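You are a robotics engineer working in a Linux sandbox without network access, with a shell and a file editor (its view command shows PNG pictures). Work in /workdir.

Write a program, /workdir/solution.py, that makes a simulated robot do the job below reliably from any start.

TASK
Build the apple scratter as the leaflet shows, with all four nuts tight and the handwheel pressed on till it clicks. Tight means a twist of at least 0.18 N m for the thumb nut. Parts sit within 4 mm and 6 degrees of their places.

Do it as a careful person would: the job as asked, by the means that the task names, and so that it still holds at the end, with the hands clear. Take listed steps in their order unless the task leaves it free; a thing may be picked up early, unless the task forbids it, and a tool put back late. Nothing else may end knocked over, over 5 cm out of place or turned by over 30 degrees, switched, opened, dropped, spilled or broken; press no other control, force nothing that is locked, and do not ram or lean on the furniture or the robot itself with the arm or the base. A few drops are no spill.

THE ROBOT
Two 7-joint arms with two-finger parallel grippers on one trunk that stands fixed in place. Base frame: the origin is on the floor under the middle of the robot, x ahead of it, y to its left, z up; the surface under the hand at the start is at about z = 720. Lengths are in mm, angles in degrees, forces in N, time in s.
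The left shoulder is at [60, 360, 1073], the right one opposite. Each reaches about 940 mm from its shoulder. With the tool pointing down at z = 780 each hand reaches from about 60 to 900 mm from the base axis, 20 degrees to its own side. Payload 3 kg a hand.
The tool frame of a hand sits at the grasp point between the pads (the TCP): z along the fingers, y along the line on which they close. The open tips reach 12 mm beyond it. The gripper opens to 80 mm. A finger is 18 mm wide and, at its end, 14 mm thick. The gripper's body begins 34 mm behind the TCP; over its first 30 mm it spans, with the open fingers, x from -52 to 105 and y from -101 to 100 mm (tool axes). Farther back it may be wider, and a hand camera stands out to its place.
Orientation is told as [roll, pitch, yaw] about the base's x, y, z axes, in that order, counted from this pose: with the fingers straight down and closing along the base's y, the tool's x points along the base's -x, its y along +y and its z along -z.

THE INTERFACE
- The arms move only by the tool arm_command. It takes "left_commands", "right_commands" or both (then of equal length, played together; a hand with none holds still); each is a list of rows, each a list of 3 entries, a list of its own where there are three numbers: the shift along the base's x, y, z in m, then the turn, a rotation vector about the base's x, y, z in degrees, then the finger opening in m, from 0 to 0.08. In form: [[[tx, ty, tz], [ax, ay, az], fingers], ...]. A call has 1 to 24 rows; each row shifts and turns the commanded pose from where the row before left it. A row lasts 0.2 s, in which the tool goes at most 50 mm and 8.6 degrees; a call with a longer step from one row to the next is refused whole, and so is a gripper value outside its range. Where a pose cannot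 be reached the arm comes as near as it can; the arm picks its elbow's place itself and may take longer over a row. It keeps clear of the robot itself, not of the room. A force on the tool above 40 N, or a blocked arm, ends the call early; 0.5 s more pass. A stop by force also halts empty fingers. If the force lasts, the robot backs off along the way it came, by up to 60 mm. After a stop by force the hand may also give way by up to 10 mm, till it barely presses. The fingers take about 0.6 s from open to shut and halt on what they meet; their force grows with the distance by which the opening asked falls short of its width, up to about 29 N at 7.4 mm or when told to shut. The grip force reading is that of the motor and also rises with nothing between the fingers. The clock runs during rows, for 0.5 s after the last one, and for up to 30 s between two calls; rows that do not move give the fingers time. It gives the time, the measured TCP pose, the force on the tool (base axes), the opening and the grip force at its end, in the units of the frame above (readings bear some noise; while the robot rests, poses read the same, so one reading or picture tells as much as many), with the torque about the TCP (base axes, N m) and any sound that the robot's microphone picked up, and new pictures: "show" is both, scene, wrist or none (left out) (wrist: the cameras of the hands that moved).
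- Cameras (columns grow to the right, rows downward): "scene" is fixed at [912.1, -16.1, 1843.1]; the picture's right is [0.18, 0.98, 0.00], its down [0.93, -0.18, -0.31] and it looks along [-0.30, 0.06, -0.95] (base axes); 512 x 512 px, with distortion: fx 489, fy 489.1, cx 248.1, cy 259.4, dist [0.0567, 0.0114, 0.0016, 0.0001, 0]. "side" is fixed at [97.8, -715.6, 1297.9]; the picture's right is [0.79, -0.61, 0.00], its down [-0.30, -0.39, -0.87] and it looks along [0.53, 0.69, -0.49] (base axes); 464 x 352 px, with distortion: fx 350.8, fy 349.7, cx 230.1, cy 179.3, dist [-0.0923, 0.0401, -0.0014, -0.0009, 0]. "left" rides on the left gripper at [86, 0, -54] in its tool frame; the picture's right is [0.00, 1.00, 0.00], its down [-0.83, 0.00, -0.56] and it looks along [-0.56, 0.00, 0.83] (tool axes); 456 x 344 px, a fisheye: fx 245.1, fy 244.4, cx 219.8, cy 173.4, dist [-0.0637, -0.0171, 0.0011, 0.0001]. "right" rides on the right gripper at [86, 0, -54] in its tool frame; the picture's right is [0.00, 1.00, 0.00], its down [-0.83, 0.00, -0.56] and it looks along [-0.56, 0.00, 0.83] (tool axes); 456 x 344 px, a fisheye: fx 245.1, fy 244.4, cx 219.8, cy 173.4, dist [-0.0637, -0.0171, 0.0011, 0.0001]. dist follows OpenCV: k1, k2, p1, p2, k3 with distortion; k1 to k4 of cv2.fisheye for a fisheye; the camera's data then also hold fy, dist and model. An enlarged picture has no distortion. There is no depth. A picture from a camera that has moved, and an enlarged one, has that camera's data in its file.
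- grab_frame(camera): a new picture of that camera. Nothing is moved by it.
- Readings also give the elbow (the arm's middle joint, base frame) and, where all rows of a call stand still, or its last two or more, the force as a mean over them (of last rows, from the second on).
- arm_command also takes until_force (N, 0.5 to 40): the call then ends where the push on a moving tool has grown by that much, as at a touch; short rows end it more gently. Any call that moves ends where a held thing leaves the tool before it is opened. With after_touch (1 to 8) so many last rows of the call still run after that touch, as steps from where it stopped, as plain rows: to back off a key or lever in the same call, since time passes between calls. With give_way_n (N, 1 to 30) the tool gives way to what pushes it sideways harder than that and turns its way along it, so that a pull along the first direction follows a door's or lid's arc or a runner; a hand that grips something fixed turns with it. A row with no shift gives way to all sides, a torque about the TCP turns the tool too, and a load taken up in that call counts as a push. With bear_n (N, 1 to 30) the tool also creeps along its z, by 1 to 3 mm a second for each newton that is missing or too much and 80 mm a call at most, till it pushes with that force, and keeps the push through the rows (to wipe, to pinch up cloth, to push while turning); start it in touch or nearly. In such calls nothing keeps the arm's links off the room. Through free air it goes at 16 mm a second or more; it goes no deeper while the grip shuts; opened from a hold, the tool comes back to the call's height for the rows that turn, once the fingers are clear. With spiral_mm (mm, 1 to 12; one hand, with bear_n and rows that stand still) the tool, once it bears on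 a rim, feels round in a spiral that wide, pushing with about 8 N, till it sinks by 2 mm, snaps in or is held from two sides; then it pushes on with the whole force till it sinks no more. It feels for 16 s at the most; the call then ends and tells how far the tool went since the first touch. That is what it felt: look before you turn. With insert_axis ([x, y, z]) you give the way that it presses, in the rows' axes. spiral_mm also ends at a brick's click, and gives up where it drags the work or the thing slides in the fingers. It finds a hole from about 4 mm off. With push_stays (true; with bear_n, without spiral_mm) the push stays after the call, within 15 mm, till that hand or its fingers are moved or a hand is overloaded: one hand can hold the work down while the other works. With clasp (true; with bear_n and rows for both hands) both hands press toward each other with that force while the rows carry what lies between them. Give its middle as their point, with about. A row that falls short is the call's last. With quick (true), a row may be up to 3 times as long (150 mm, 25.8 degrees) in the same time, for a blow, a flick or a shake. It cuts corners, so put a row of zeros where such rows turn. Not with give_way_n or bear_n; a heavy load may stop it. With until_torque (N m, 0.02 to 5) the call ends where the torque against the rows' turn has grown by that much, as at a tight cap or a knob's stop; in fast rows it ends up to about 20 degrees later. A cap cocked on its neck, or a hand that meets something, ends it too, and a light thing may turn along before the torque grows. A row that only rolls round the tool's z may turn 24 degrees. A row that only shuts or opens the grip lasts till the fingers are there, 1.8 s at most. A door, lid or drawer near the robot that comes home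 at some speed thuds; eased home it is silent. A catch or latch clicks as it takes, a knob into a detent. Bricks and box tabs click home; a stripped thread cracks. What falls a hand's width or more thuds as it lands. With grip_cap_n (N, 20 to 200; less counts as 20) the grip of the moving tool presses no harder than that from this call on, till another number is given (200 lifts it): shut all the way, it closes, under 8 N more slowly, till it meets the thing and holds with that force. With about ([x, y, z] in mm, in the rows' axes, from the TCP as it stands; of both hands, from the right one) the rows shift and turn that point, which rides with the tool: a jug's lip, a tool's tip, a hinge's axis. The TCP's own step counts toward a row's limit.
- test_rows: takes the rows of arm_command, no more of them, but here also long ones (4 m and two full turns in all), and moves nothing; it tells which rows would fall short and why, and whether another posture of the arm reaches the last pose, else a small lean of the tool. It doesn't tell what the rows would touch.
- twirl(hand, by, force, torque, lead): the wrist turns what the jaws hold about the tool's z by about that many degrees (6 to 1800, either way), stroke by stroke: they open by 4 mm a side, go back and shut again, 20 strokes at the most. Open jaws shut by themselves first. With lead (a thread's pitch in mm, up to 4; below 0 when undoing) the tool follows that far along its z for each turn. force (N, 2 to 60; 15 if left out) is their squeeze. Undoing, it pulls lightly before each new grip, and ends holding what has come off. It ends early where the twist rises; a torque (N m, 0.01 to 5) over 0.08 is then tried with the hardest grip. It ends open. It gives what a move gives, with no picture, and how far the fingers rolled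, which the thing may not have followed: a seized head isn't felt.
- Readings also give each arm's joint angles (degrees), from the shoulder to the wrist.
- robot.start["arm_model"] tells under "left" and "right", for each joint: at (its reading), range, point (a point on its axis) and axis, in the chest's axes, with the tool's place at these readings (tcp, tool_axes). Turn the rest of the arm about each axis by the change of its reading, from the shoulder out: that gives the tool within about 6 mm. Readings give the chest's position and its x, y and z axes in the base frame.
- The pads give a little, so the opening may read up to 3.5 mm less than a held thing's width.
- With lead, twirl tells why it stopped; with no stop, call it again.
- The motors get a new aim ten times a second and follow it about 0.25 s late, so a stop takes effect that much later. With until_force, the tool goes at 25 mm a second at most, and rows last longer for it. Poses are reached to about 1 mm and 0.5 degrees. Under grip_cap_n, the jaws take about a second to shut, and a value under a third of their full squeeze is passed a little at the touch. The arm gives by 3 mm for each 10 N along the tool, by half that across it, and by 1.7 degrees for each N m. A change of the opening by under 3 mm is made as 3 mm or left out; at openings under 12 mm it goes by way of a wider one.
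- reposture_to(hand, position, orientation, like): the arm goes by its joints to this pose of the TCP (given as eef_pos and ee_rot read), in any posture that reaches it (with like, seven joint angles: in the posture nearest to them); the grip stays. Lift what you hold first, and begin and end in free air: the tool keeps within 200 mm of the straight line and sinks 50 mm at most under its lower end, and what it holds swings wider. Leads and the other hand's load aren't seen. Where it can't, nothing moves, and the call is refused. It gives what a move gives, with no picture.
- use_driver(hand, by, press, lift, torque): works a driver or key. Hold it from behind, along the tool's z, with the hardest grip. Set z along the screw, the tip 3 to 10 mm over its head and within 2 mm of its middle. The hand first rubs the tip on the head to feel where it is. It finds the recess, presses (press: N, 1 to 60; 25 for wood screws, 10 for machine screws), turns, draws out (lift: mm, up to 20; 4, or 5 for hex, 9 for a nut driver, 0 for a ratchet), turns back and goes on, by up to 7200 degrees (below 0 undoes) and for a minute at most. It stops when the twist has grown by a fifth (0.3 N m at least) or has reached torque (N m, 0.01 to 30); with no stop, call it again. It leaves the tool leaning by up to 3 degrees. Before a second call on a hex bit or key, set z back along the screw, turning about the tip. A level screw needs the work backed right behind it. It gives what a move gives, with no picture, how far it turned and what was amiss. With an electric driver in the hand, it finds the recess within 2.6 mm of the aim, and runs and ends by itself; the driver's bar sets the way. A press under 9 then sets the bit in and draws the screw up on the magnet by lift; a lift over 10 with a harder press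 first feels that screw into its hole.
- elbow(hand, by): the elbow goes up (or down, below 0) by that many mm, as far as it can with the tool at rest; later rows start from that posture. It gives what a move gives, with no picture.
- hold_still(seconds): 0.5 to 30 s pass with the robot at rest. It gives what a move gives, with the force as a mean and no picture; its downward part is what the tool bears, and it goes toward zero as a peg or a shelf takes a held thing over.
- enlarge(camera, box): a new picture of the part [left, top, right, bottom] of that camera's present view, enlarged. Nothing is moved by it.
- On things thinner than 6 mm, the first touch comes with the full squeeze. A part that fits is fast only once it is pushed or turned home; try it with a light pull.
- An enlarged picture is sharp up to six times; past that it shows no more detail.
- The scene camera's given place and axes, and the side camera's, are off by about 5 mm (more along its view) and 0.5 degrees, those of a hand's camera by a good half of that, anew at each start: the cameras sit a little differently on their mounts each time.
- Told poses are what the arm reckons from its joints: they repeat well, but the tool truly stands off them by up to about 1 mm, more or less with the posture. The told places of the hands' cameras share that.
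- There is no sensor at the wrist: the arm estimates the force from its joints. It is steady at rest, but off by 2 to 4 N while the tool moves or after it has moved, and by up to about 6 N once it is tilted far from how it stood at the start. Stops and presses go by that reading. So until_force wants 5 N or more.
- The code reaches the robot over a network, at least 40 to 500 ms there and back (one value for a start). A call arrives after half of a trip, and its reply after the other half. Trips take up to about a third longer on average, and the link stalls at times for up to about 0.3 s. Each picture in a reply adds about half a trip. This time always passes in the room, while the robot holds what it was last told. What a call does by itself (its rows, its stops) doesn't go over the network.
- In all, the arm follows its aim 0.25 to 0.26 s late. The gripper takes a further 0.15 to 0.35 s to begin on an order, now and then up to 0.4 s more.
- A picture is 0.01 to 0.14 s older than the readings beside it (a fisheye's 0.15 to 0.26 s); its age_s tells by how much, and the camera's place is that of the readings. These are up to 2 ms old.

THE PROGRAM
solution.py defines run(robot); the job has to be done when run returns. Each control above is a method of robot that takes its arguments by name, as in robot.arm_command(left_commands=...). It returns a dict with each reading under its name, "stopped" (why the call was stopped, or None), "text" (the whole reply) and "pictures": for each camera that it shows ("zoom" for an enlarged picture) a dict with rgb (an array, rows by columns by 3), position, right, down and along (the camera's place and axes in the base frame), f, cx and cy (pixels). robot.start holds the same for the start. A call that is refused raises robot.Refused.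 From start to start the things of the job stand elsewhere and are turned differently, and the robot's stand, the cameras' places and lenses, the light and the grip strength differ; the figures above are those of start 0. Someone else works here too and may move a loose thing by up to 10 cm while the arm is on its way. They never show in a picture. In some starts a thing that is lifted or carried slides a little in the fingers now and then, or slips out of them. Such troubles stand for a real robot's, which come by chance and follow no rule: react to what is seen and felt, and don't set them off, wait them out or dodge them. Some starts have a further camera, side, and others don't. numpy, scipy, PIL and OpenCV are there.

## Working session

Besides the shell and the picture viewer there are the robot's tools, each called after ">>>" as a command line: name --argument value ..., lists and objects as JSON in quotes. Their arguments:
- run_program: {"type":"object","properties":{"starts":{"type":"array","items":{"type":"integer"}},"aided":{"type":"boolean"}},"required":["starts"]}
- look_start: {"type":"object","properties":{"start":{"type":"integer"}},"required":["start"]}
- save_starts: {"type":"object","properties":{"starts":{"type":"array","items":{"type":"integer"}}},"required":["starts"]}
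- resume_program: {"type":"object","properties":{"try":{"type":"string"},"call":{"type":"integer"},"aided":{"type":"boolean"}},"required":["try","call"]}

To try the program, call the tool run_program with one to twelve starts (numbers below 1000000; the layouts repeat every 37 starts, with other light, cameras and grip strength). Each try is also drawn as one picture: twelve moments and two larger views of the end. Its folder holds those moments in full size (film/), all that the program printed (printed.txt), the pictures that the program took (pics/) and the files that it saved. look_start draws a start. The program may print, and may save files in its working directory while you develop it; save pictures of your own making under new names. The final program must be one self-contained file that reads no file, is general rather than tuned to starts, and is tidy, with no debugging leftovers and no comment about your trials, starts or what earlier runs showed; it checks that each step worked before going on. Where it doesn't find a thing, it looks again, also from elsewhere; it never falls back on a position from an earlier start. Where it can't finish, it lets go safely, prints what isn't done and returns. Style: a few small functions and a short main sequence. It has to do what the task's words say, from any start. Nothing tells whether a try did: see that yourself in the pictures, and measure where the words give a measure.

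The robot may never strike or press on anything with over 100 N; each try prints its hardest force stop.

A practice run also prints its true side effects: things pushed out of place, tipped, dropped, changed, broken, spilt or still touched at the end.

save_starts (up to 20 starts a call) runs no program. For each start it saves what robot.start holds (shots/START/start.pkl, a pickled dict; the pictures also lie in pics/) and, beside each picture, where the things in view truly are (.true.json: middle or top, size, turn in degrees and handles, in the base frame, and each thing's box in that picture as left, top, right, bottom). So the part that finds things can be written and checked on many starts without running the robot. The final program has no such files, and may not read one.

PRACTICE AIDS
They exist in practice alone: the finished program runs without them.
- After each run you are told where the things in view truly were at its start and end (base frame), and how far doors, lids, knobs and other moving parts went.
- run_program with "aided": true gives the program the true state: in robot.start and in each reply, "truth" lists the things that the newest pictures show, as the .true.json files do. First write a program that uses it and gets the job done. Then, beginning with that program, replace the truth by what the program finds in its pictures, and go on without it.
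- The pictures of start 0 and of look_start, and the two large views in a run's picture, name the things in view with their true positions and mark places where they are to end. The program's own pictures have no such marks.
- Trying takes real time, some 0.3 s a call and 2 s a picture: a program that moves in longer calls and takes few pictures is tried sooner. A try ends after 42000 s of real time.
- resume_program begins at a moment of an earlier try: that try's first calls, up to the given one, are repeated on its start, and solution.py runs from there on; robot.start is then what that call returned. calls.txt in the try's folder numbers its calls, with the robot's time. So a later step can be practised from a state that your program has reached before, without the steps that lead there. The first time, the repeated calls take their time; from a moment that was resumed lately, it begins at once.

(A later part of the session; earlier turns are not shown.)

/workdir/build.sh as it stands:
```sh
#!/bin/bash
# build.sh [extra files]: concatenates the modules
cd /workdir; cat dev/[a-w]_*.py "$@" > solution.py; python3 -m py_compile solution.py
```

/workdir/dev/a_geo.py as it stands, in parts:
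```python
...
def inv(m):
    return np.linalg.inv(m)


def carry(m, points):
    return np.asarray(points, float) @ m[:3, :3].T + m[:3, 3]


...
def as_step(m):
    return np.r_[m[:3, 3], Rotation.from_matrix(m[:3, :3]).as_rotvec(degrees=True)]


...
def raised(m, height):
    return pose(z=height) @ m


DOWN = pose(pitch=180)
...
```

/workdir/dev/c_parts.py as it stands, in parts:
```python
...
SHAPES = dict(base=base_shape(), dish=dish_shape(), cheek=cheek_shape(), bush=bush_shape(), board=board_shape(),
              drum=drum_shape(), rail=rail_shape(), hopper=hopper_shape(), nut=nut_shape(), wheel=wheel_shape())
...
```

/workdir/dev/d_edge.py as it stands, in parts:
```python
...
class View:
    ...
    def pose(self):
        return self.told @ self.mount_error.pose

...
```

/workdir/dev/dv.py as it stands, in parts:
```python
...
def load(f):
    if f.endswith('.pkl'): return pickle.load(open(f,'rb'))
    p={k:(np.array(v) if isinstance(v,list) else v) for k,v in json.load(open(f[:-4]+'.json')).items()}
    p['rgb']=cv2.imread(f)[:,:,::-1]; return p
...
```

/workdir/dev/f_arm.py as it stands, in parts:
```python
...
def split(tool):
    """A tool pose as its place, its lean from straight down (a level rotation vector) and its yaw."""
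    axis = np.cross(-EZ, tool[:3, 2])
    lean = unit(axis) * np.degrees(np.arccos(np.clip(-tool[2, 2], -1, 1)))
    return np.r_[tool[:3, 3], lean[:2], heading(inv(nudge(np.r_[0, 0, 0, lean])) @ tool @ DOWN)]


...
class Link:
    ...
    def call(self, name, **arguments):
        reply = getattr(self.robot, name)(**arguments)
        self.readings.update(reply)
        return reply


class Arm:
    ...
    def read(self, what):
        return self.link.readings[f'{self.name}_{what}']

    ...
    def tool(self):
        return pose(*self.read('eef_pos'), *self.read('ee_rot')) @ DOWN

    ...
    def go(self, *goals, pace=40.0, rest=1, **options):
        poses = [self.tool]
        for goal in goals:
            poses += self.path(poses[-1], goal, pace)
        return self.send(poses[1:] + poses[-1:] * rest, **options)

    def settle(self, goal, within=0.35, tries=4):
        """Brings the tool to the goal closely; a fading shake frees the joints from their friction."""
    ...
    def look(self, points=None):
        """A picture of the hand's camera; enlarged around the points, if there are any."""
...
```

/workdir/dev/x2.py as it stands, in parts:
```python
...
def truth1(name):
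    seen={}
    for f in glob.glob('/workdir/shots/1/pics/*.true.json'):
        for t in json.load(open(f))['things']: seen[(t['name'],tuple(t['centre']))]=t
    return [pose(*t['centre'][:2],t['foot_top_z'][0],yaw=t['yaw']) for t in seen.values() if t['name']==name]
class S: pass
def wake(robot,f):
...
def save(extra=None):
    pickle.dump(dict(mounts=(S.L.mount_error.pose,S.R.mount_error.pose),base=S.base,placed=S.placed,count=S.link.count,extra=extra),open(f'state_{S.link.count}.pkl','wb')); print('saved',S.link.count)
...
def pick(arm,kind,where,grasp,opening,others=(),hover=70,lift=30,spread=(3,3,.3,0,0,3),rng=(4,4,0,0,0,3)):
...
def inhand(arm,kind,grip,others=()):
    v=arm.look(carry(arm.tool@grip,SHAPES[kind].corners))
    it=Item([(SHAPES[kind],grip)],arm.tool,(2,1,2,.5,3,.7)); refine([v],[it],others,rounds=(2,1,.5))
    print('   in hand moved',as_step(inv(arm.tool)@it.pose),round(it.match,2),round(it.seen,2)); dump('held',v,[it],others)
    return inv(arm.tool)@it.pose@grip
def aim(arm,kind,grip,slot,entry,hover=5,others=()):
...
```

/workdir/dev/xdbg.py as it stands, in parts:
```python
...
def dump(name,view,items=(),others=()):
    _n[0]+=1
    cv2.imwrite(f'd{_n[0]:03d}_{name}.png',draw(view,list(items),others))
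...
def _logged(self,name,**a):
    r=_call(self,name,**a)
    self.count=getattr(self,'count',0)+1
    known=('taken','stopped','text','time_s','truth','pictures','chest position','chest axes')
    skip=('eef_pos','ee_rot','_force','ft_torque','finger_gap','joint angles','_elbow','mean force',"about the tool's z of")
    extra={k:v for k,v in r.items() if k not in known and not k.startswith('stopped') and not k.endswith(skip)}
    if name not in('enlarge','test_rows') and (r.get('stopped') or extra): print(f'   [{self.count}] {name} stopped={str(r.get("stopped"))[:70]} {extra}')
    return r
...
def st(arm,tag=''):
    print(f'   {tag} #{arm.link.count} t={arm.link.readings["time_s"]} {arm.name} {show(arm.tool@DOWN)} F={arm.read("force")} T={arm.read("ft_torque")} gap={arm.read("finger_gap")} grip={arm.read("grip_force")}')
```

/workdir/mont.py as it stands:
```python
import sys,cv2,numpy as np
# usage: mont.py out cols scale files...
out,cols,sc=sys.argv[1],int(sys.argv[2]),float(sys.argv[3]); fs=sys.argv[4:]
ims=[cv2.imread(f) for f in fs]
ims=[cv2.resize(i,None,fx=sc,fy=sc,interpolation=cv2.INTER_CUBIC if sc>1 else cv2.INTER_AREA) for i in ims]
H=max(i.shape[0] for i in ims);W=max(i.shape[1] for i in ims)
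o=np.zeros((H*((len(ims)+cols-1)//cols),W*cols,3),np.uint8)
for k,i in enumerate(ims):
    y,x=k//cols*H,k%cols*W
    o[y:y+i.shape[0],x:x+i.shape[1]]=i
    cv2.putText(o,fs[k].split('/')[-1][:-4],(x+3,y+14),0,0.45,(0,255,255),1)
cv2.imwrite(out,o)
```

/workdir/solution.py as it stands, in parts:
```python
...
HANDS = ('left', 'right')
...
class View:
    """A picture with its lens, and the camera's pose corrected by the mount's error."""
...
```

```bash
cd /workdir; sed -i "s/known=('taken',/known=('stops so far','taken',/" dev/xdbg.py; grep -v "stopped=None {'stops" runs/009_start1/printed.txt | cut -c1-190 | head -70; python3 mont.py /tmp/a.png 4 0.8 runs/009_start1/d00*.png runs/009_start1/d01[0-6]*.png
```

```text
(742.3 225.7 757.9 | -0.00 0.09 -90.49) 0.7389455040820978
   narrow #208 t=385.0 left (741.0 123.3 757.9 | 0.20 0.10 -90.50) F=[-0.3, 0.3, 0.3] T=[0.29, 0.06, -0.19] gap=14.0 grip=0.1
   butted #209 t=386.9 left (742.4 127.3 757.9 | 0.20 0.10 -90.50) F=[0.0, -0.2, 0.6] T=[0.09, 0.0, -0.08] gap=14.0 grip=0.0
   closed #210 t=388.3 left (741.6 127.7 757.8 | -0.20 -0.00 -90.30) F=[-2.0, 1.5, 1.3] T=[0.11, -0.06, -0.05] gap=9.4 grip=36.2
   drum in hand moved [ 0.86  0.2  -1.01  0.   -0.99 -0.01] 0.72 0.12 (742.5 226.6 757.2 | 0.00 -0.90 -90.47)
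   lifted #212 t=390.5 left (742.4 127.4 787.4 | -0.10 -0.00 -90.50) F=[1.2, 1.0, -3.6] T=[-0.17, 0.12, -0.3] gap=9.6 grip=36.2
   drum in hand moved [-0.3   0.07  0.52  0.   -5.34 -0.01] 0.7 0.15 (743.6 225.5 777.1 | 0.12 -6.24 -90.65)
   drum in hand moved [ 1.15  0.07 -1.08 -0.    0.28  0.02] 0.8 0.15 (743.6 227.0 878.3 | 0.02 -5.95 -90.66)
   drum in hand moved [ 0.07  0.   -0.06 -0.   -0.02  0.  ] 0.8 0.15 (743.6 227.1 878.3 | 0.02 -5.97 -90.66)
saved 217
   base (551.2 1.3 719.7 | 0.01 0.00 -78.08) 0.76 held moved [ 0.16 -0.05  0.14 -0.   -0.16 -0.  ] 0.75
   base (551.2 1.3 719.7 | 0.01 0.01 -78.08) 0.75 held moved [ 0.06 -0.02 -0.   -0.    0.03  0.01] 0.75
   err [ 0.33 -0.26 -1.04  0.11 -0.21 -0.01]
   entered #227 t=417.7 left (572.6 -96.6 863.4 | -0.40 6.50 -77.90) F=[-0.1, 0.1, -1.8] T=[-0.07, 0.03, -0.05] gap=9.4 grip=36.0
   [228] arm_command stopped=stopped in row 10 (left hand): the force on the tool changed by as muc {}
   down #228 t=420.4 left (572.1 -97.0 831.7 | -0.40 6.60 -77.90) F=[-0.2, 0.8, -1.1] T=[-0.13, 0.04, -0.04] gap=9.6 grip=35.5
   off slot [ 0.53  0.26  1.42 -0.21  0.49  0.03]
   in hand moved [ 0.01  0.16  0.1  -0.    0.25  0.06] 0.76 0.16
   placed [ 0.41  0.49  0.26 -0.04 -0.1  -0.1 ] 0.7 base (551.3 1.3 719.4 | 0.05 0.01 -78.06)
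saved 232
   [235] arm_command stopped=stopped in row 9 (right hand): the force on the tool passed its limit  {'stops so far': '1, the hardest at 40 N'}
rail seen (544.4 -151.7 720.0 | 0.00 -0.00 -90.13) 0.86 0.36
   [237] arm_command stopped=stopped in row 3 (right hand): the force on the tool passed its limit  {'stops so far': '2, the hardest at 47 N'}
   [238] arm_command stopped=stopped in row 4 (right hand): the force on the tool passed its limit  {'stops so far': '3, the hardest at 54 N'}
   [239] arm_command stopped=stopped in row 4 (right hand): the force on the tool passed its limit  {'stops so far': '4, the hardest at 54 N'}
   [240] arm_command stopped=stopped in row 4 (right hand): the force on the tool passed its limit  {'stops so far': '5, the hardest at 56 N'}
   [241] arm_command stopped=stopped in row 4 (right hand): the force on the tool passed its limit  {'stops so far': '6, the hardest at 56 N'}
   at grasp #241 t=444.2 right (496.6 -137.2 832.0 | -14.00 0.90 -179.30) F=[0.3, -0.2, 0.5] T=[0.05, 0.09, 0.08] gap=35.8 grip=0.0
   closed #242 t=445.8 right (496.9 -138.4 832.1 | -13.50 1.00 -179.50) F=[1.6, -1.3, 1.2] T=[0.2, 0.22, 0.06] gap=0.0 grip=28.0
   in hand moved [ 0.47 -0.22 -0.06  0.08  0.15 -0.16] 0.88 0.43
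   lifted #244 t=448.0 right (496.5 -138.6 861.9 | -13.20 1.10 -179.40) F=[2.3, -0.8, -2.4] T=[0.15, 0.19, -0.02] gap=0.0 grip=28.2
   in hand moved [ 0.6   1.19  1.59 -0.38  0.51  0.04] 0.48 0.43
   base (549.6 -0.3 719.2 | 0.06 0.02 -77.79) 0.8 held moved [ 0.18  0.13 -0.01 -0.02  0.91  0.04] 0.37
   base (549.6 -0.2 719.3 | 0.07 0.03 -77.75) 0.79 held moved [ 0.02  0.1  -0.13 -0.02  0.49  0.11] 0.36
   err [-0.22  0.18 -0.03 -0.08  0.02 -0.01]
   entered #258 t=474.0 right (486.3 61.5 990.3 | -13.90 -0.90 -166.60) F=[0.3, -1.0, 0.7] T=[0.17, -0.02, 0.04] gap=0.0 grip=27.9
   down #259 t=476.8 right (486.0 61.6 949.8 | -13.90 -0.90 -166.60) F=[-1.7, -1.3, 0.2] T=[0.12, -0.17, 0.1] gap=0.0 grip=27.7
   off slot [-0.01  0.07 -3.19  0.02  0.02  0.01]
   in hand moved [ 0.17 -0.66 -0.85  0.22  1.38 -0.5 ] 0.58 0.39
   placed [ 0.93  0.53 -0.55  0.2   0.1  -0.16] 0.56 base (549.5 -0.4 719.3 | 0.08 0.03 -77.78)
saved 263
rail seen (628.0 -228.3 720.0 | 0.00 0.00 -94.12) 0.84 0.54
   at grasp #267 t=492.8 right (573.0 -224.4 735.3 | -0.30 -0.00 -4.10) F=[-0.6, -1.3, 0.1] T=[0.22, -0.08, 0.03] gap=36.0 grip=0.2
   closed #268 t=494.3 right (573.0 -224.5 735.5 | -0.30 -0.00 -4.10) F=[-1.6, -1.8, 2.0] T=[0.15, -0.43, -0.09] gap=20.0 grip=36.1
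   in hand moved [ 0.14 -1.74  0.69 -0.02  0.26  0.17] 0.88 0.27
   lifted #270 t=496.5 right (573.7 -224.1 764.8 | -0.30 -0.00 -4.10) F=[-0.6, -0.6, -2.0] T=[0.06, 0.02, -0.04] gap=20.0 grip=35.8
   in hand moved [ 0.28 -0.15 -0.33  0.   -0.25 -0.07] 0.93 0.27
   base (549.7 -0.3 719.5 | 0.10 0.03 -77.91) 0.67 held moved [ 0.06  0.24 -0.02  0.    0.07  0.02] 0.87
   base (549.6 -0.4 719.5 | 0.12 0.03 -77.95) 0.65 held moved [ 0.42  0.07  0.24  0.   -0.08  0.01] 0.88
   err [-0.26 -0.17  0.15  0.01  0.01 -0.  ]
   entered #286 t=528.0 right (508.5 -69.3 892.7 | -0.30 -0.10 12.20) F=[-0.4, 0.3, -1.3] T=[-0.01, -0.02, 0.08] gap=20.0 grip=35.5
   [287] arm_command stopped=stopped in row 11 (right hand): the force on the tool changed by as mu {'stops so far': '6, the hardest at 56 N'}
   down #287 t=530.8 right (508.4 -69.1 855.7 | -0.30 -0.10 12.20) F=[0.2, -1.3, -0.1] T=[0.11, -0.03, -0.03] gap=20.0 grip=36.2
   off slot [-0.11 -0.09  0.34 -0.01 -0.01  0.  ]
   in hand moved [ 0.11  0.35 -0.36  0.04 -0.56 -0.17] 0.89 0.27
   placed [-0.7  -0.42 -0.43  0.28  0.01  0.02] 0.86 base (549.8 -0.7 719.9 | 0.13 0.04 -77.95)
saved 291
hopper seen (524.2 -425.8 720.1 | 0.00 -0.00 88.40) 0.74 0.51
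   at grasp #294 t=542.3 right (523.7 -425.6 769.9 | 0.00 -0.30 88.50) F=[2.6, 0.5, 0.3] T=[-0.03, 0.13, 0.21] gap=80.0 grip=0.2
   closed #295 t=543.9 right (524.1 -425.8 769.9 | 0.00 -0.30 88.60) F=[1.4, 0.2, 4.1] T=[-0.28, 0.52, 0.31] gap=78.0 grip=36.3
   in hand moved [ 1.1   0.86 -0.48  0.1  -0.42  0.11] 0.76 0.48
   lifted #297 t=546.1 right (523.9 -426.0 799.9 | 0.20 -0.20 88.50) F=[1.7, -0.7, -2.0] T=[0.18, 0.26, 0.04] gap=78.0 grip=35.9
   in hand moved [-0.24  0.03  0.3   0.07 -0.15 -0.25] 0.78 0.48
   base (550.2 0.2 719.9 | 0.13 0.03 -77.87) 0.73 held moved [-0.45  0.06 -0.16  0.01  0.29  0.08] 0.72
   base (550.0 0.3 720.0 | 0.12 0.01 -77.84) 0.72 held moved [0.06 0.09 0.18 0.   0.18 0.05] 0.72
   err [-0.44  0.23 -0.04  0.25 -0.09 -0.14]
   entered #311 t=573.8 right (550.7 0.8 926.6 | 0.20 -0.30 102.40) F=[-0.2, 0.1, -0.7] T=[0.14, 0.02, 0.15] gap=78.0 grip=36.1
   [312] arm_command stopped=stopped in row 6 (right hand): the force on the tool changed by as muc {'stops so far': '6, the hardest at 56 N'}
   down #312 t=575.9 right (550.4 1.5 911.5 | -0.00 -0.10 102.30) F=[1.9, -0.7, -0.9] T=[0.12, 0.22, 0.04] gap=78.0 grip=36.3
   off slot [ 0.6  -0.08 -0.06 -0.06  0.11 -0.06]
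```

View /tmp/a.png

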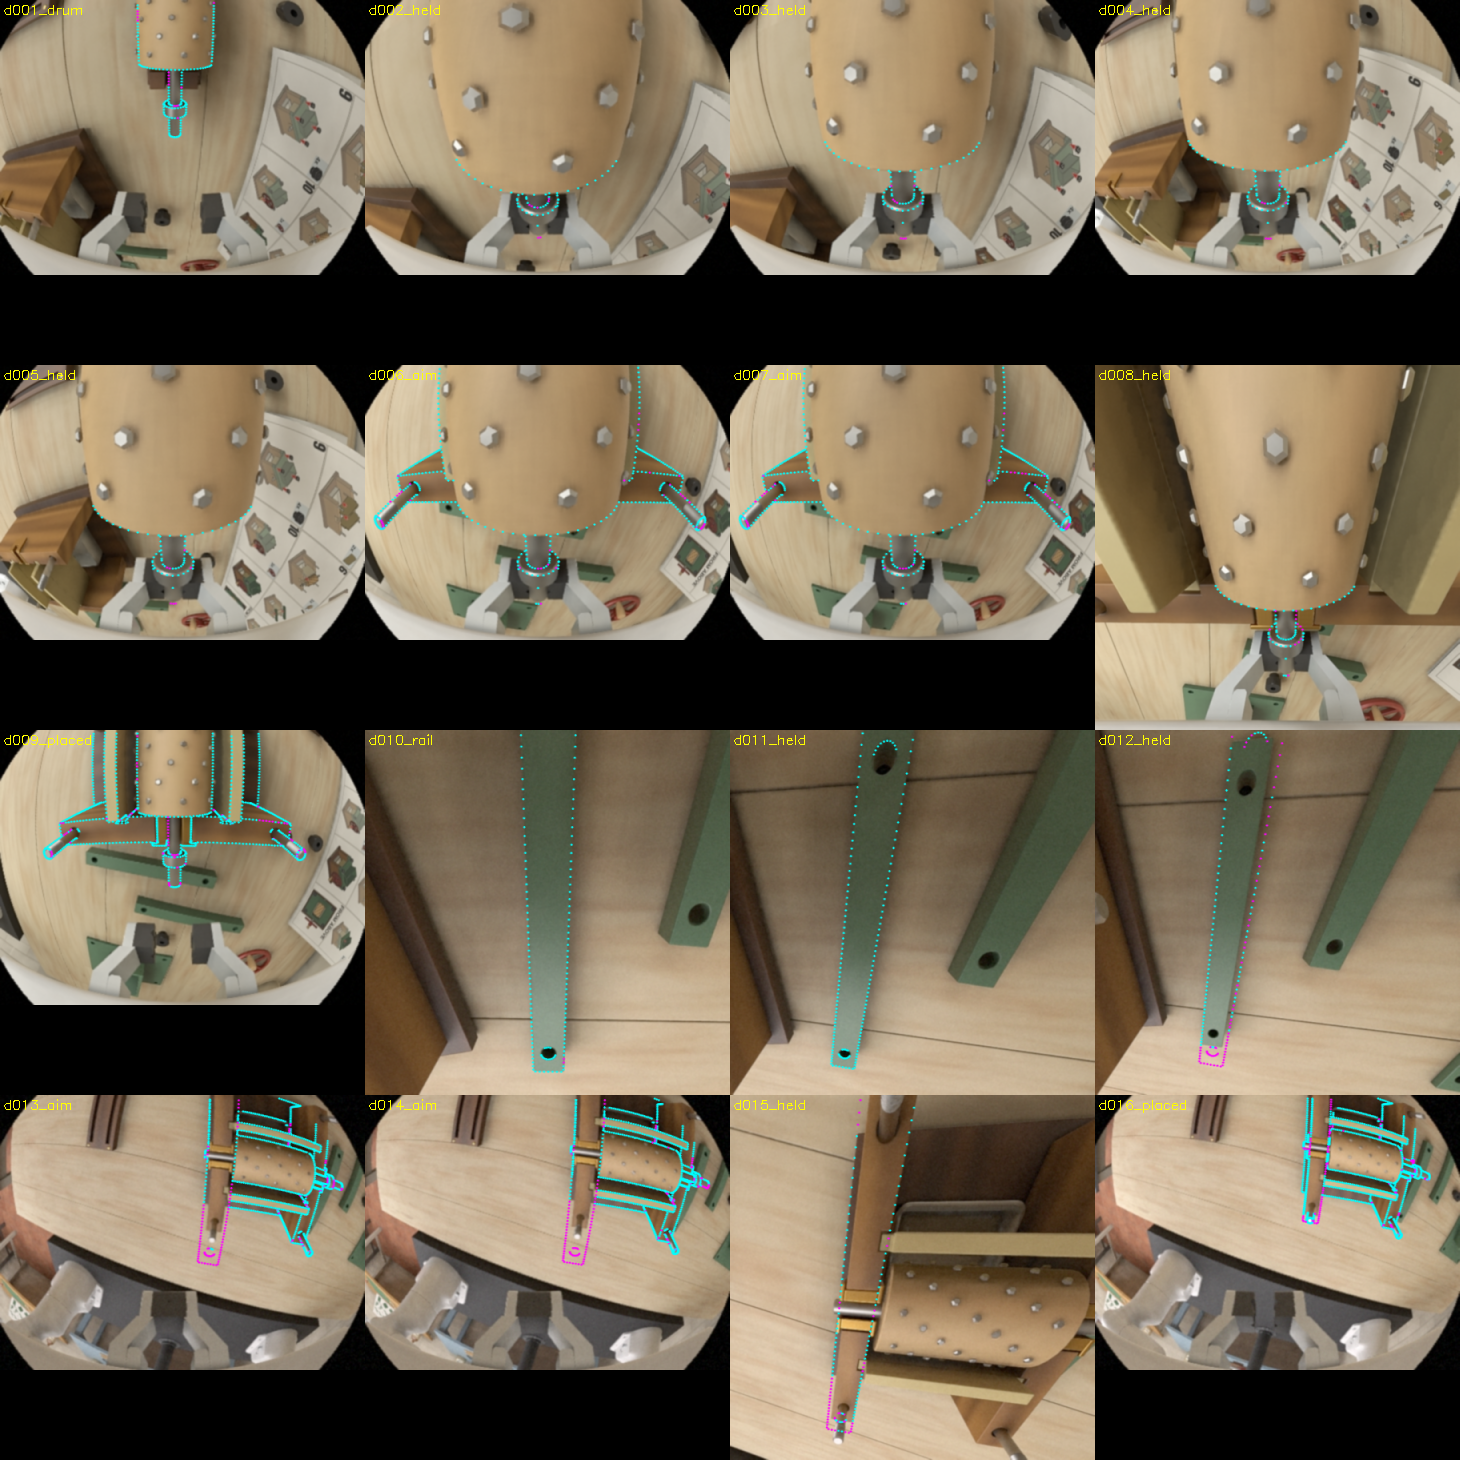

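```bash
cd /workdir && python3 mont.py /tmp/a.png 4 0.8 runs/009_start1/d02[0-9]*.png runs/009_start1/d03*.png
```

```text
(no output)
```

View /tmp/a.png

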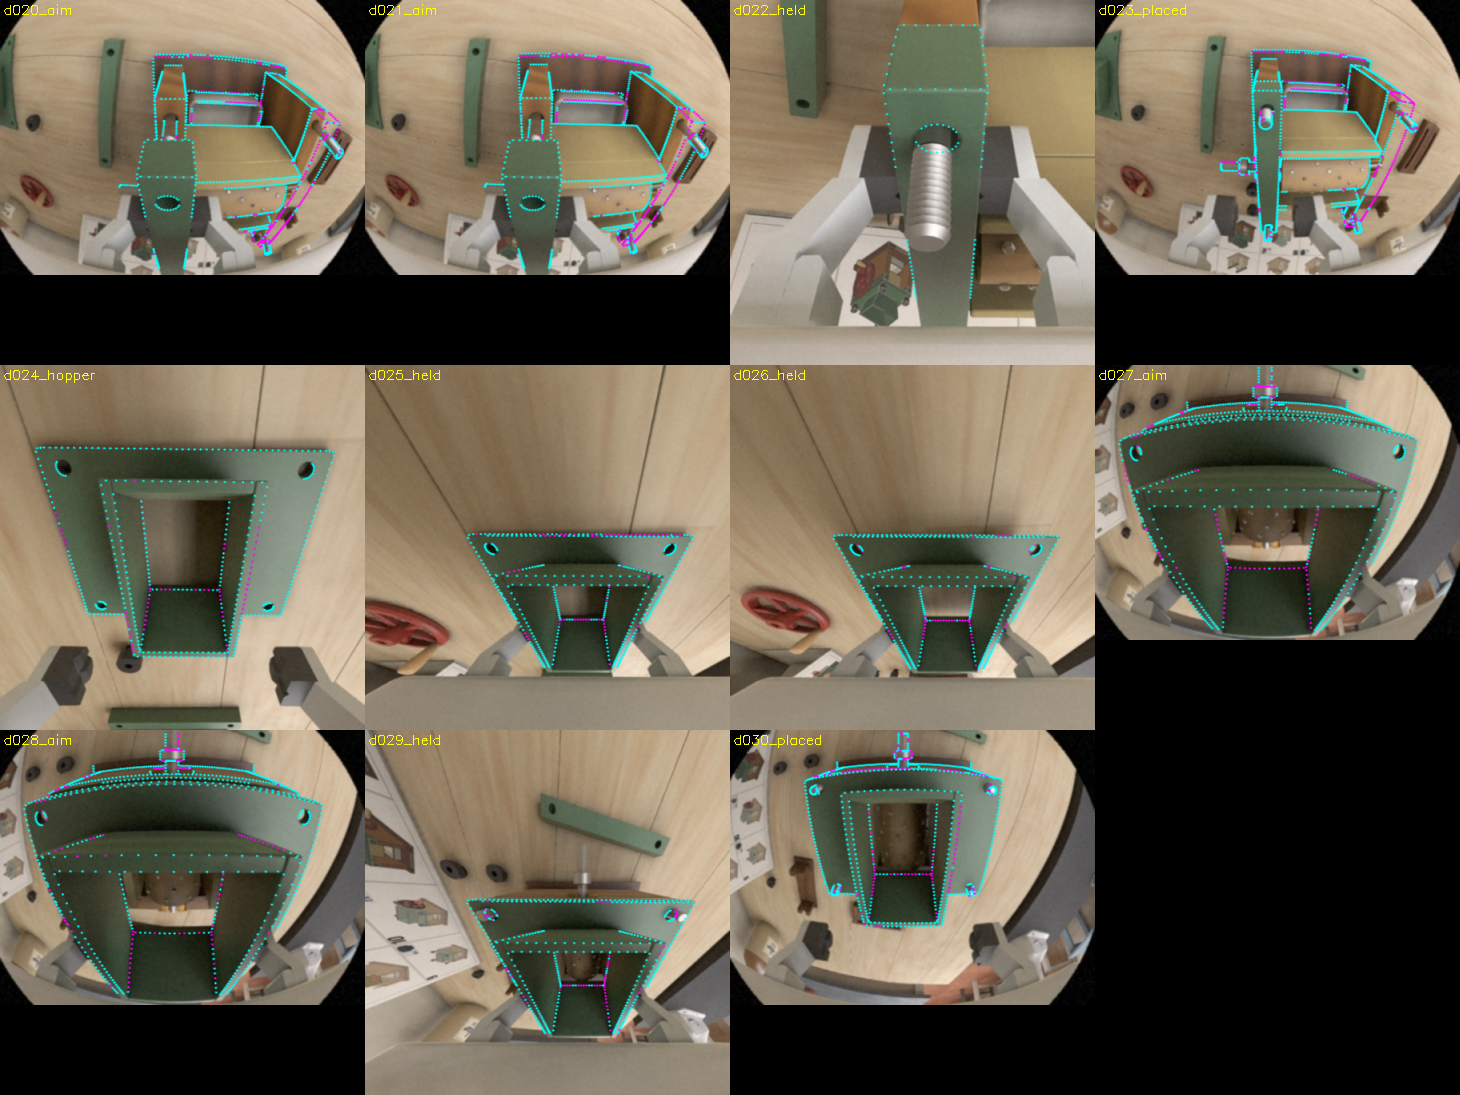

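```bash
cd /workdir && cat > dev/x2a.py <<'E'
def run(robot):
    L,R=wake(robot,'/workdir/runs/009_start1/state_316.pkl')
    S.placed=[p for p in S.placed if not(p[0]=='rail' and p[1][0,3]<0)]
    n=[m for m in truth1('thumb nut') if m[0,3]==589][0]; n=pose(*n[:3,3])
    arm=R
    g=pick(R,'nut',n,pose(0,0,21,yaw=0)@DOWN,42,spread=(3,3,.3,0,0,0),rng=(4,4,0,0,0,0))
    slot=pose(60,-80,150,yaw=-90+20)
    g=aim(R,'nut',g,slot,11)
    goal=lambda lift: raised(S.base@slot,lift)@inv(g)
    arm.settle(goal(14)); save(g)
    s=arm.go(goal(-1),pace=2,rest=1,until_force=6); st(arm,'down'); print('   off slot',as_step(inv(S.base@slot)@arm.tool@g))
    g=inhand(R,'nut',g); save(g)
    r=S.link.call('twirl',hand='right',by=60,lead=1.25,torque=0.2); print(r['text'][:400]); st(arm,'twirl'); print(as_step(inv(S.base@slot)@arm.tool@g))
    dump('tw',arm.look(carry(arm.tool@g,SHAPES['nut'].corners)))
    r=S.link.call('twirl',hand='right',by=60,lead=1.25,torque=0.2); print(r['text'][:100]); st(arm,'twirl'); print(as_step(inv(S.base@slot)@arm.tool@g))
    save(g)
E
./build.sh dev/xdbg.py dev/x2.py dev/x2a.py
```

```text
(no output)
```

>>> resume_program --try "009_start1" --call 316

```text
start 1: the program ran to its end; ended at 631 s after 27 calls; force stops 6, the hardest at 56 N; side effects: none; picture: runs/010_start1/film.png
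truly, at the start (base frame, mm): scratter base middle [550.0, 1.0, 801.0], turned -78.0 degrees; pulp dish middle [655.0, 433.0, 735.0], turned -121.0 degrees; oak cheek middle [555.0, 154.0, 770.0], turned -93.0 degrees; top rail middle [546.0, -150.0, 731.0], turned -90.0 degrees; bronze bush middle [355.0, -71.0, 733.0], turned -122.0 degrees; oak cheek middle [575.0, 206.0, 770.0], turned 92.0 degrees; top rail middle [628.0, -227.0, 731.0], turned -94.0 degrees; bronze bush middle [486.0, -286.0, 733.0], turned -120.0 degrees; breast board middle [550.0, 300.0, 768.0], turned 0.0 degrees; breast board middle [550.0, 260.0, 768.0], turned 0.0 degrees; studded drum middle [741.0, 209.0, 758.0], turned 180.0 degrees; green hopper middle [525.0, -425.0, 751.0], turned 89.0 degrees; thumb nut middle [721.0, -57.0, 731.0], turned -161.0 degrees; thumb nut middle [849.0, 239.0, 731.0], turned -64.0 degrees; thumb nut middle [589.0, -292.0, 731.0], turned -79.0 degrees; thumb nut middle [794.0, -46.0, 731.0], turned -93.0 degrees
truly, at the end (base frame, mm): scratter base middle [550.0, 1.0, 801.0], turned -78.0 degrees; pulp dish middle [550.0, 1.0, 750.0], turned -78.0 degrees; oak cheek middle [563.0, -58.0, 790.0], turned -78.0 degrees; top rail middle [546.0, -150.0, 731.0], turned -90.0 degrees; bronze bush middle [563.0, -58.0, 827.0], turned -78.0 degrees; oak cheek middle [537.0, 59.0, 790.0], turned 102.0 degrees; top rail middle [562.0, -57.0, 851.0], turned -78.0 degrees; bronze bush middle [538.0, 59.0, 827.0], turned -78.0 degrees; breast board middle [513.0, -7.0, 820.0], turned -77.0 degrees; breast board middle [587.0, 9.0, 820.0], turned -78.0 degrees; studded drum middle [554.0, -16.0, 833.0], turned -168.0 degrees; green hopper middle [550.0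, 2.0, 892.0], turned 102.0 degrees; thumb nut middle [721.0, -57.0, 731.0], turned -161.0 degrees; thumb nut middle [849.0, 239.0, 731.0], turned -64.0 degrees; thumb nut middle [514.0, -233.0, 731.0], turned -82.0 degrees; thumb nut middle [794.0, -46.0, 731.0], turned -93.0 degrees
nut seen (593.4 -296.7 720.0 | 0.00 0.00 0.00) 0.12 0.51
   at grasp #320 t=588.5 right (593.4 -297.2 740.6 | -0.10 0.00 -0.10) F=[-0.1, -1.2, 1.4] T=[0.26, 0.06, 0.05] gap=42.0 grip=0.1
   closed #321 t=590.1 right (593.4 -297.2 740.7 | -0.10 0.00 -0.10) F=[0.0, -1.4, 1.3] T=[0.27, 0.07, 0.04] gap=0.0 grip=27.8
   in hand moved [-0.36  0.05 -0.51 -0.    0.26  0.  ] 0.28 0.1
   lifted #323 t=592.3 right (593.2 -296.9 771.0 | -0.10 0.00 -0.10) F=[-1.5, -2.3, -1.5] T=[0.26, -0.06, 0.03] gap=0.0 grip=28.1
   in hand moved [-1.58  0.08 -1.79 -0.01 -0.63  0.  ] 0.87 0.03
   base (549.2 -0.2 718.8 | 0.11 0.01 -77.84) 0.73 held moved [-0.04 -0.   -0.07 -0.    0.03  0.  ] 0.24
   base (548.9 -0.1 718.6 | 0.10 0.01 -77.81) 0.72 held moved [ 0.11  0.    0.16  0.   -0.08 -0.  ] 0.35
saved 338
   [339] arm_command stopped=stopped in row 7 (right hand): the force on the tool changed by as muc {}
   down #339 t=626.2 right (484.4 -73.9 893.8 | -0.20 0.60 -147.70) F=[-0.7, -1.0, 1.1] T=[0.24, -0.06, 0.08] gap=0.0 grip=28.2
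   off slot [-0.25 -0.26  6.86 -0.12  0.09  0.21]
   in hand moved [-0.13 -0.1  -0.73 -0.01  1.41  0.  ] 0.33 0.11
saved 340
   [341] twirl stopped=the jaws are shut, and hold nothing {'fingers rolled': 0.0, 'strokes': 0}
time_s: 628.5
left_eef_pos: [399.3, 480.1, 1050.0]
left_ee_rot: [0.0, 0.2, -0.1]
left_force: [-0.4, -0.9, 0.6]
left_mean force: [-0.58, -1.0, 0.67]
left_ft_torque: [0.17, -0.16, -0.42]
left_finger_gap: 19.6
left_grip_force: 0.1
left_joint angles: [-7.8, -32.9, -11.2, 153.2, -7.1, 59.6, -13.8]
left_elbow: [-45.1, 361.8, 1382.0]
right_eef_pos: [484.4, -74.0, 893.8]
right_ee_rot: [-0.2, 0.7, -147.7]

   twirl #341 t=628.5 right (484.4 -74.0 893.8 | -0.20 0.70 -147.70) F=[-1.0, -1.3, 1.9] T=[0.22, -0.07, 0.1] gap=0.0 grip=28.2
[-0.54 -0.26  7.55 -0.11  1.6   0.2 ]
   [343] twirl stopped=the jaws are shut, and hold nothing {'fingers rolled': 0.0, 'strokes': 0}
time_s: 630.8
left_eef_pos: [399.3, 480.1, 1050.0]
left_ee_rot: [0.0, 0.2, -0.1]
left_force: [-0.6, 
   twirl #343 t=630.8 right (484.4 -74.0 893.8 | -0.20 0.70 -147.70) F=[-1.0, -1.2, 2.0] T=[0.2, -0.09, 0.09] gap=0.0 grip=28.1
[-0.54 -0.26  7.55 -0.11  1.6   0.2 ]
saved 343
```

```bash
cd /workdir; python3 - <<'E'
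s=open('dev/x2a.py').read()
s=s.replace("009_start1/state_316","010_start1/state_343").replace("n=pose(*n[:3,3])","n=pose(514,-233,720); S.base=pose(549.8,-.4,720,yaw=-77.9)")
s=s.replace("print(r['text'][:400])","print([l for l in r['text'].split('\\n') if not l.startswith(('left','right','chest','time'))])").replace("print(r['text'][:100]);","")
s=s.replace("    arm=R\n","    arm=R; R.go(raised(R.tool,100))\n")
open('dev/x2a.py','w').write(s)
E
./build.sh dev/xdbg.py dev/x2.py dev/x2a.py
```

```text
(no output)
```

>>> resume_program --try "010_start1" --call 343

```text
start 1: the program ran to its end; ended at 690 s after 28 calls; force stops 0; side effects: none; picture: runs/011_start1/film.png
truly, at the start (base frame, mm): scratter base middle [550.0, 1.0, 801.0], turned -78.0 degrees; pulp dish middle [655.0, 433.0, 735.0], turned -121.0 degrees; oak cheek middle [555.0, 154.0, 770.0], turned -93.0 degrees; top rail middle [546.0, -150.0, 731.0], turned -90.0 degrees; bronze bush middle [355.0, -71.0, 733.0], turned -122.0 degrees; oak cheek middle [575.0, 206.0, 770.0], turned 92.0 degrees; top rail middle [628.0, -227.0, 731.0], turned -94.0 degrees; bronze bush middle [486.0, -286.0, 733.0], turned -120.0 degrees; breast board middle [550.0, 300.0, 768.0], turned 0.0 degrees; breast board middle [550.0, 260.0, 768.0], turned 0.0 degrees; studded drum middle [741.0, 209.0, 758.0], turned 180.0 degrees; green hopper middle [525.0, -425.0, 751.0], turned 89.0 degrees; thumb nut middle [721.0, -57.0, 731.0], turned -161.0 degrees; thumb nut middle [849.0, 239.0, 731.0], turned -64.0 degrees; thumb nut middle [589.0, -292.0, 731.0], turned -79.0 degrees; thumb nut middle [794.0, -46.0, 731.0], turned -93.0 degrees
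truly, at the end (base frame, mm): scratter base middle [550.0, 1.0, 801.0], turned -78.0 degrees; oak cheek middle [563.0, -58.0, 790.0], turned -78.0 degrees; top rail middle [546.0, -150.0, 731.0], turned -90.0 degrees; bronze bush middle [563.0, -58.0, 827.0], turned -78.0 degrees; oak cheek middle [537.0, 59.0, 790.0], turned 102.0 degrees; top rail middle [562.0, -57.0, 851.0], turned -78.0 degrees; bronze bush middle [538.0, 59.0, 827.0], turned -78.0 degrees; breast board middle [513.0, -7.0, 820.0], turned -77.0 degrees; breast board middle [587.0, 9.0, 820.0], turned -78.0 degrees; studded drum middle [554.0, -16.0, 833.0], turned -168.0 degrees; green hopper middle [550.0, 2.0, 892.0], turned 102.0 degrees; thumb nut middle [721.0, -57.0, 731.0], turned -161.0 degrees; thumb nut middle [849.0, 239.0, 731.0], turned -64.0 degrees; thumb nut middle [794.0, -46.0, 731.0], turned -93.0 degrees; red handwheel middle [814.0, -365.0, 746.0], turned 122.0 degrees
nut seen (513.5 -234.3 720.0 | 0.00 -0.00 -0.00) 0.84 0.51
   at grasp #349 t=644.6 right (513.8 -234.6 740.9 | 0.20 -0.00 -0.20) F=[0.5, -1.0, -0.5] T=[0.26, 0.07, 0.15] gap=42.4 grip=0.1
   closed #350 t=646.4 right (513.9 -235.1 740.8 | -0.10 -0.10 0.10) F=[-0.3, -0.6, -0.1] T=[0.2, -0.07, 0.1] gap=26.4 grip=35.9
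   in hand moved [-0.13 -2.17 -0.31 -0.07 -0.   -0.01] 0.89 0.35
   lifted #352 t=648.6 right (513.4 -234.6 771.1 | -0.10 -0.10 0.10) F=[-0.6, 0.0, -2.1] T=[0.12, -0.16, 0.04] gap=26.4 grip=36.3
   in hand moved [-0.    0.    0.22 -0.09 -0.03  0.  ] 0.91 0.35
   base (549.0 0.1 719.0 | -0.00 -0.00 -77.68) 0.69 held moved [-0.38  0.04 -0.65 -0.    0.04 -0.  ] 0.43
   base (548.7 -0.0 718.7 | -0.01 -0.00 -77.72) 0.71 held moved [-0.12  0.1  -0.18 -0.    0.09 -0.  ] 0.57
saved 366
   [367] arm_command stopped=stopped in row 4 (right hand): the force on the tool changed by as muc {}
   down #367 t=679.8 right (484.6 -76.6 901.9 | -0.40 -0.30 -147.90) F=[0.3, -1.1, 1.8] T=[0.27, 0.03, 0.12] gap=26.4 grip=36.2
   off slot [-0.34  0.15 13.3  -0.14 -0.09 -0.27]
   in hand moved [-0.9   1.5  -0.12  0.01  0.34 -0.01] 0.67 0.35
saved 368
   [369] twirl stopped=None {'heard': 'thud', 'fingers rolled': 60.0, 'strokes': 1}
['heard: thud', 'stops so far: 6, the hardest at 56 N', 'fingers rolled: 60.0', 'strokes: 1']
   twirl #369 t=686.1 right (484.2 -76.5 901.5 | 0.10 -0.30 152.20) F=[0.7, 0.2, -1.4] T=[0.08, 0.13, 0.08] gap=41.6 grip=0.1
[  0.56   0.45  13.02   0.44   0.04 -60.16]
   [371] twirl stopped=the jaws are shut, and hold nothing {'fingers rolled': 0.0, 'strokes': 0}
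   twirl #371 t=690.3 right (484.2 -76.5 901.5 | 0.10 -0.30 152.20) F=[0.7, 0.3, -1.4] T=[0.08, 0.14, 0.08] gap=0.0 grip=0.0
[  0.56   0.45  13.02   0.44   0.04 -60.16]
saved 371
```

```bash
cd /workdir; ls runs/011_start1 runs/011_start1/pics | head -40; python3 mont.py /tmp/a.png 3 1.0 runs/011_start1/d00[1-7]*.png
```

```text
runs/011_start1:
calls.txt
d001_nut.png
d002_held.png
d003_held.png
d004_aim.png
d005_aim.png
d006_held.png
d007_tw.png
film
film.png
pics
printed.txt
solution.py
state_366.pkl
state_368.pkl
state_371.pkl

runs/011_start1/pics:
400_zoom.json
400_zoom.png
404_zoom.json
404_zoom.png
406_zoom.json
406_zoom.png
410_right.json
410_right.png
415_right.json
415_right.png
422_zoom.json
422_zoom.png
424_zoom.json
424_zoom.png
```

View /tmp/a.png

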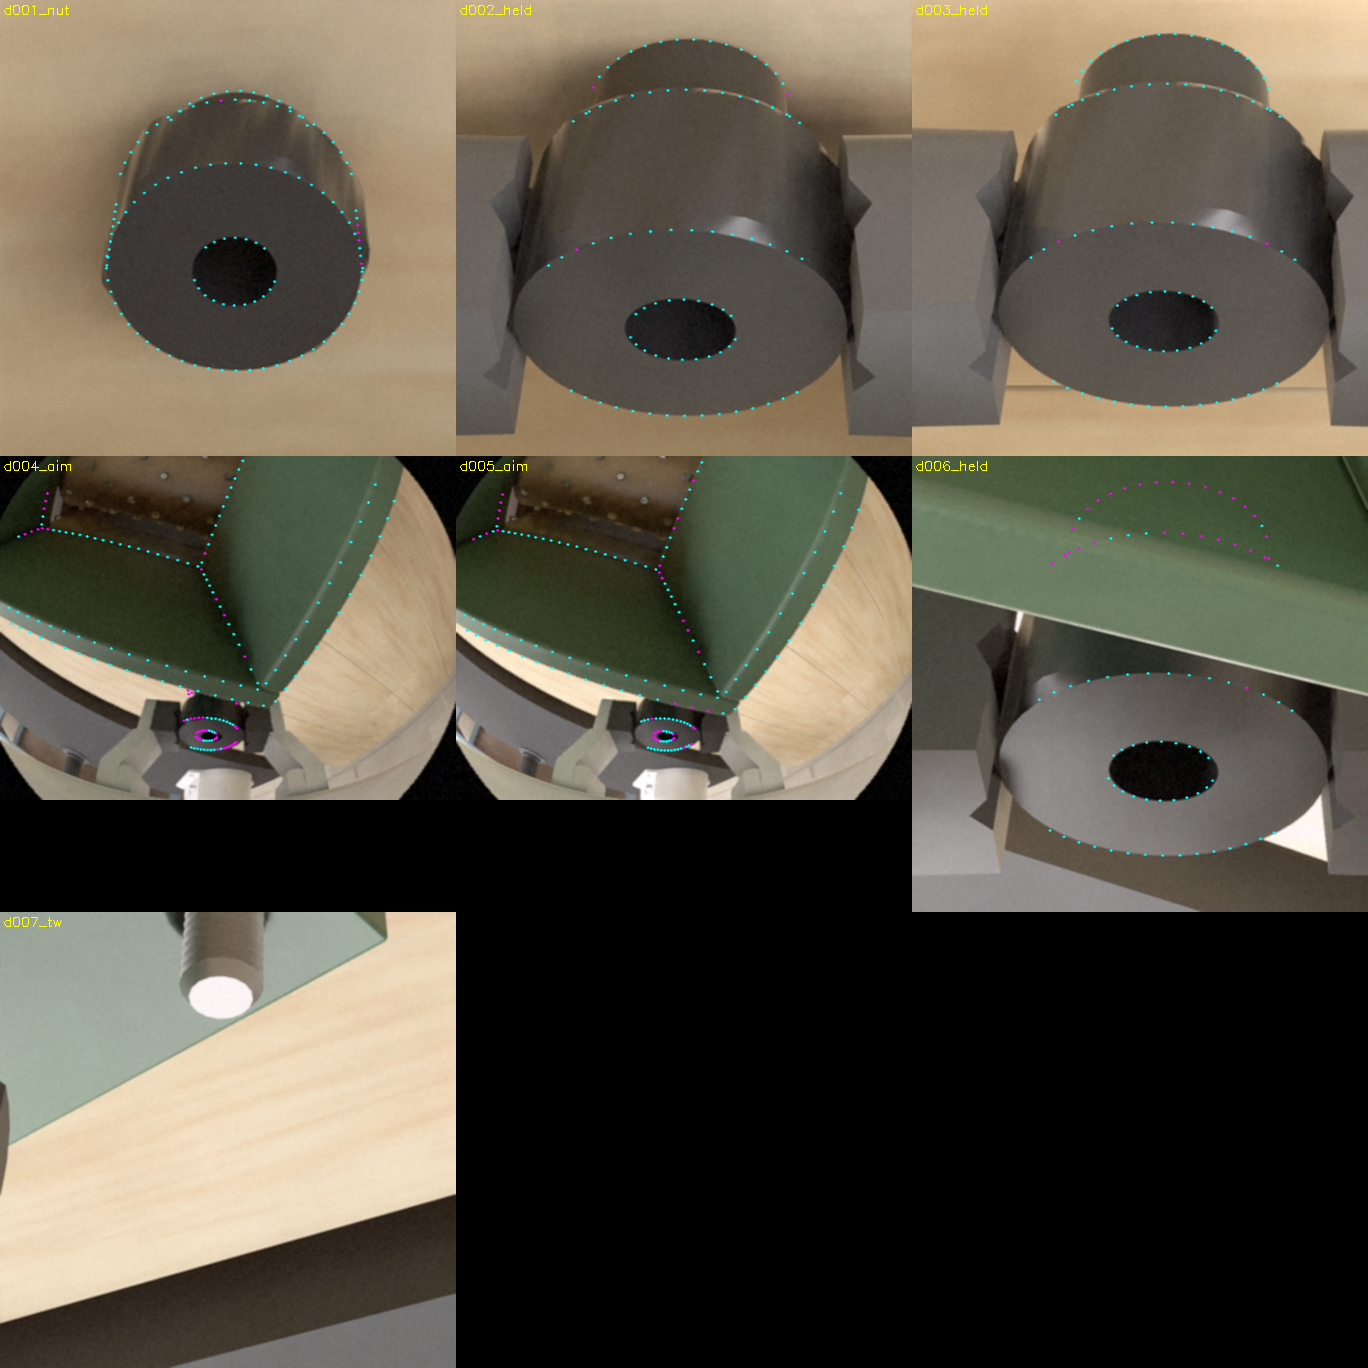

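```bash
cd /workdir && cat > /tmp/t3.py <<'E'
exec(open('/workdir/dev/dv.py').read())
log=pickle.load(open('/workdir/runs/005_start1/log.pkl','rb'))
print(type(log),len(log)); 
e=log[0]; print(type(e), (list(e.keys()) if hasattr(e,'keys') else [type(x) for x in e]))
for i in range(37):
    s=pickle.load(open(f'/workdir/shots/{i}/start.pkl','rb'))
    out=[]
    for h in HANDS:
        v=View(s['pictures'][h]); t=pose(*s[h+'_eef_pos'],*s[h+'_ee_rot'])@DOWN
        out.append(v.tool[:3,3]-t[:3,3])
    if i<12: print(i,*out)
E
python3 /tmp/t3.py; grep -n "cam-tool" runs/006_start1/printed.txt | head; tail -20 runs/005_start1/solution.py
```

```text
<class 'dict'> 6
    for g in (0,20,50,80):
        r=x.move('left',gap=g,rest=6,show='wrist'); print(g,r['left_finger_gap'],r['left_grip_force'])
        x.zoom('left',x.pose('left')[0],60,f'own{g}')
    pickle.dump(log,open('log.pkl','wb'))
    x.move('right',[560,-330,1000],rpy(0,0,90))
    x.move('right',[560,-330,1000],rpy(0,0,0))
    # precision and command semantics
    def show(n,r): print(n,r['time_s'],r['left_eef_pos'],r['left_ee_rot'],r['left_force'],r['stopped'])
    Z=[[0,0,0],[0,0,0],0.08]
    show('a',x.last)
    for i in range(3): show('still',x.note(robot.arm_command(left_commands=[Z])))
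    for i in range(4): show('+0.3',x.note(robot.arm_command(left_commands=[[[0.0003,0,0],[0,0,0.1],0.08]])))
    for i in range(2): show('+100',x.note(robot.arm_command(left_commands=[[[0,0.05,0],[0,0,5],0.08]]*2)))
    for i in range(3): show('still',x.note(robot.arm_command(left_commands=[Z])))
    show('hold',x.note(robot.hold_still(seconds=1)))
    for i in range(2): show('-100',x.note(robot.arm_command(left_commands=[[[0,-0.05,0],[0,0,-5],0.08]]*2+[Z]*2)))
    show('hold',x.note(robot.hold_still(seconds=1)))
    r=robot.test_rows(left_commands=[[[0.3,0,0],[0,0,0],0.08],[[0.3,0,0],[0,0,0],0.08]]); print(r)
    r=robot.test_rows(left_commands=[[[0.03,0,0],[0,0,0],0.08]]); print(r)
    print('wall',time.time()-t0)Traceback (most recent call last):
  File "/tmp/t3.py", line 4, in <module>
    e=log[0]; print(type(e), (list(e.keys()) if hasattr(e,'keys') else [type(x) for x in e]))
      ~~~^^^
KeyError: 0
```

```bash
cd /workdir && cat > /tmp/t3.py <<'E'
exec(open('/workdir/dev/dv.py').read())
log=pickle.load(open('/workdir/runs/005_start1/log.pkl','rb'))
for k,e in log.items():
    print(k,type(e),[kk for kk in e][:4] if hasattr(e,'keys') else [type(x) for x in e])
for i in range(37):
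    s=pickle.load(open(f'/workdir/shots/{i}/start.pkl','rb'))
    out=[]
    for h in HANDS:
        v=View(s['pictures'][h]); t=pose(*s[h+'_eef_pos'],*s[h+'_ee_rot'])@DOWN
        out.append(v.tool[:3,3]-t[:3,3])
    if i<8: print(i,*out)
import re
txt=open('/workdir/runs/011_start1/printed.txt').read()
for n,t in (('404',(513.9,-235.1,740.8,-.1,-.1,.1)),('406',(513.4,-234.6,771.1,-.1,-.1,.1)),('422',(484.6,-76.6,901.9,-.4,-.3,-147.9)),('424',(484.2,-76.5,901.5,.1,-.3,152.2))):
    p=load(f'/workdir/runs/011_start1/pics/{n}_zoom.png'); v=View(p); T=pose(*t)@DOWN
    print(n,'world',v.tool[:3,3]-T[:3,3],'tool',as_step(inv(T)@v.tool))
E
python3 /tmp/t3.py
```

```text
h0 <class 'tuple'> [<class 'numpy.ndarray'>, <class 'numpy.ndarray'>]
h1 <class 'tuple'> [<class 'numpy.ndarray'>, <class 'numpy.ndarray'>]
h2 <class 'tuple'> [<class 'numpy.ndarray'>, <class 'numpy.ndarray'>]
h3 <class 'tuple'> [<class 'numpy.ndarray'>, <class 'numpy.ndarray'>]
f4 <class 'tuple'> [<class 'numpy.ndarray'>, <class 'numpy.ndarray'>]
f5 <class 'tuple'> [<class 'numpy.ndarray'>, <class 'numpy.ndarray'>]
0 [0.7  0.34 0.1 ] [ 0.49 -1.41 -0.01]
1 [ 0.29 -0.17 -0.02] [-0.61 -1.32  0.29]
2 [-0.17  0.13 -0.31] [0.9  0.89 0.07]
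3 [-0.04  0.08  0.09] [0.92 0.94 0.39]
4 [-0.35  0.02 -0.21] [ 0.44  1.24 -0.14]
5 [-0.33 -0.06 -0.25] [0.33 1.51 0.59]
6 [-0.37 -0.21  0.04] [ 0.64  1.34 -0.03]
7 [ 0.2  -0.3  -0.26] [-1.08  0.33  0.17]
404 world [-0.74 -1.52  0.19] tool [ 0.75 -1.52 -0.19 -0.02  0.04 -0.  ]
406 world [-0.76 -1.33 -0.03] tool [ 0.76 -1.33  0.03 -0.01  0.06 -0.  ]
422 world [-1.03 -1.29  0.38] tool [-1.56  0.55 -0.38  0.12 -0.02  0.  ]
424 world [-0.7  -1.35  0.44] tool [ 0.01  1.52 -0.43  0.05  0.01  0.01]
```

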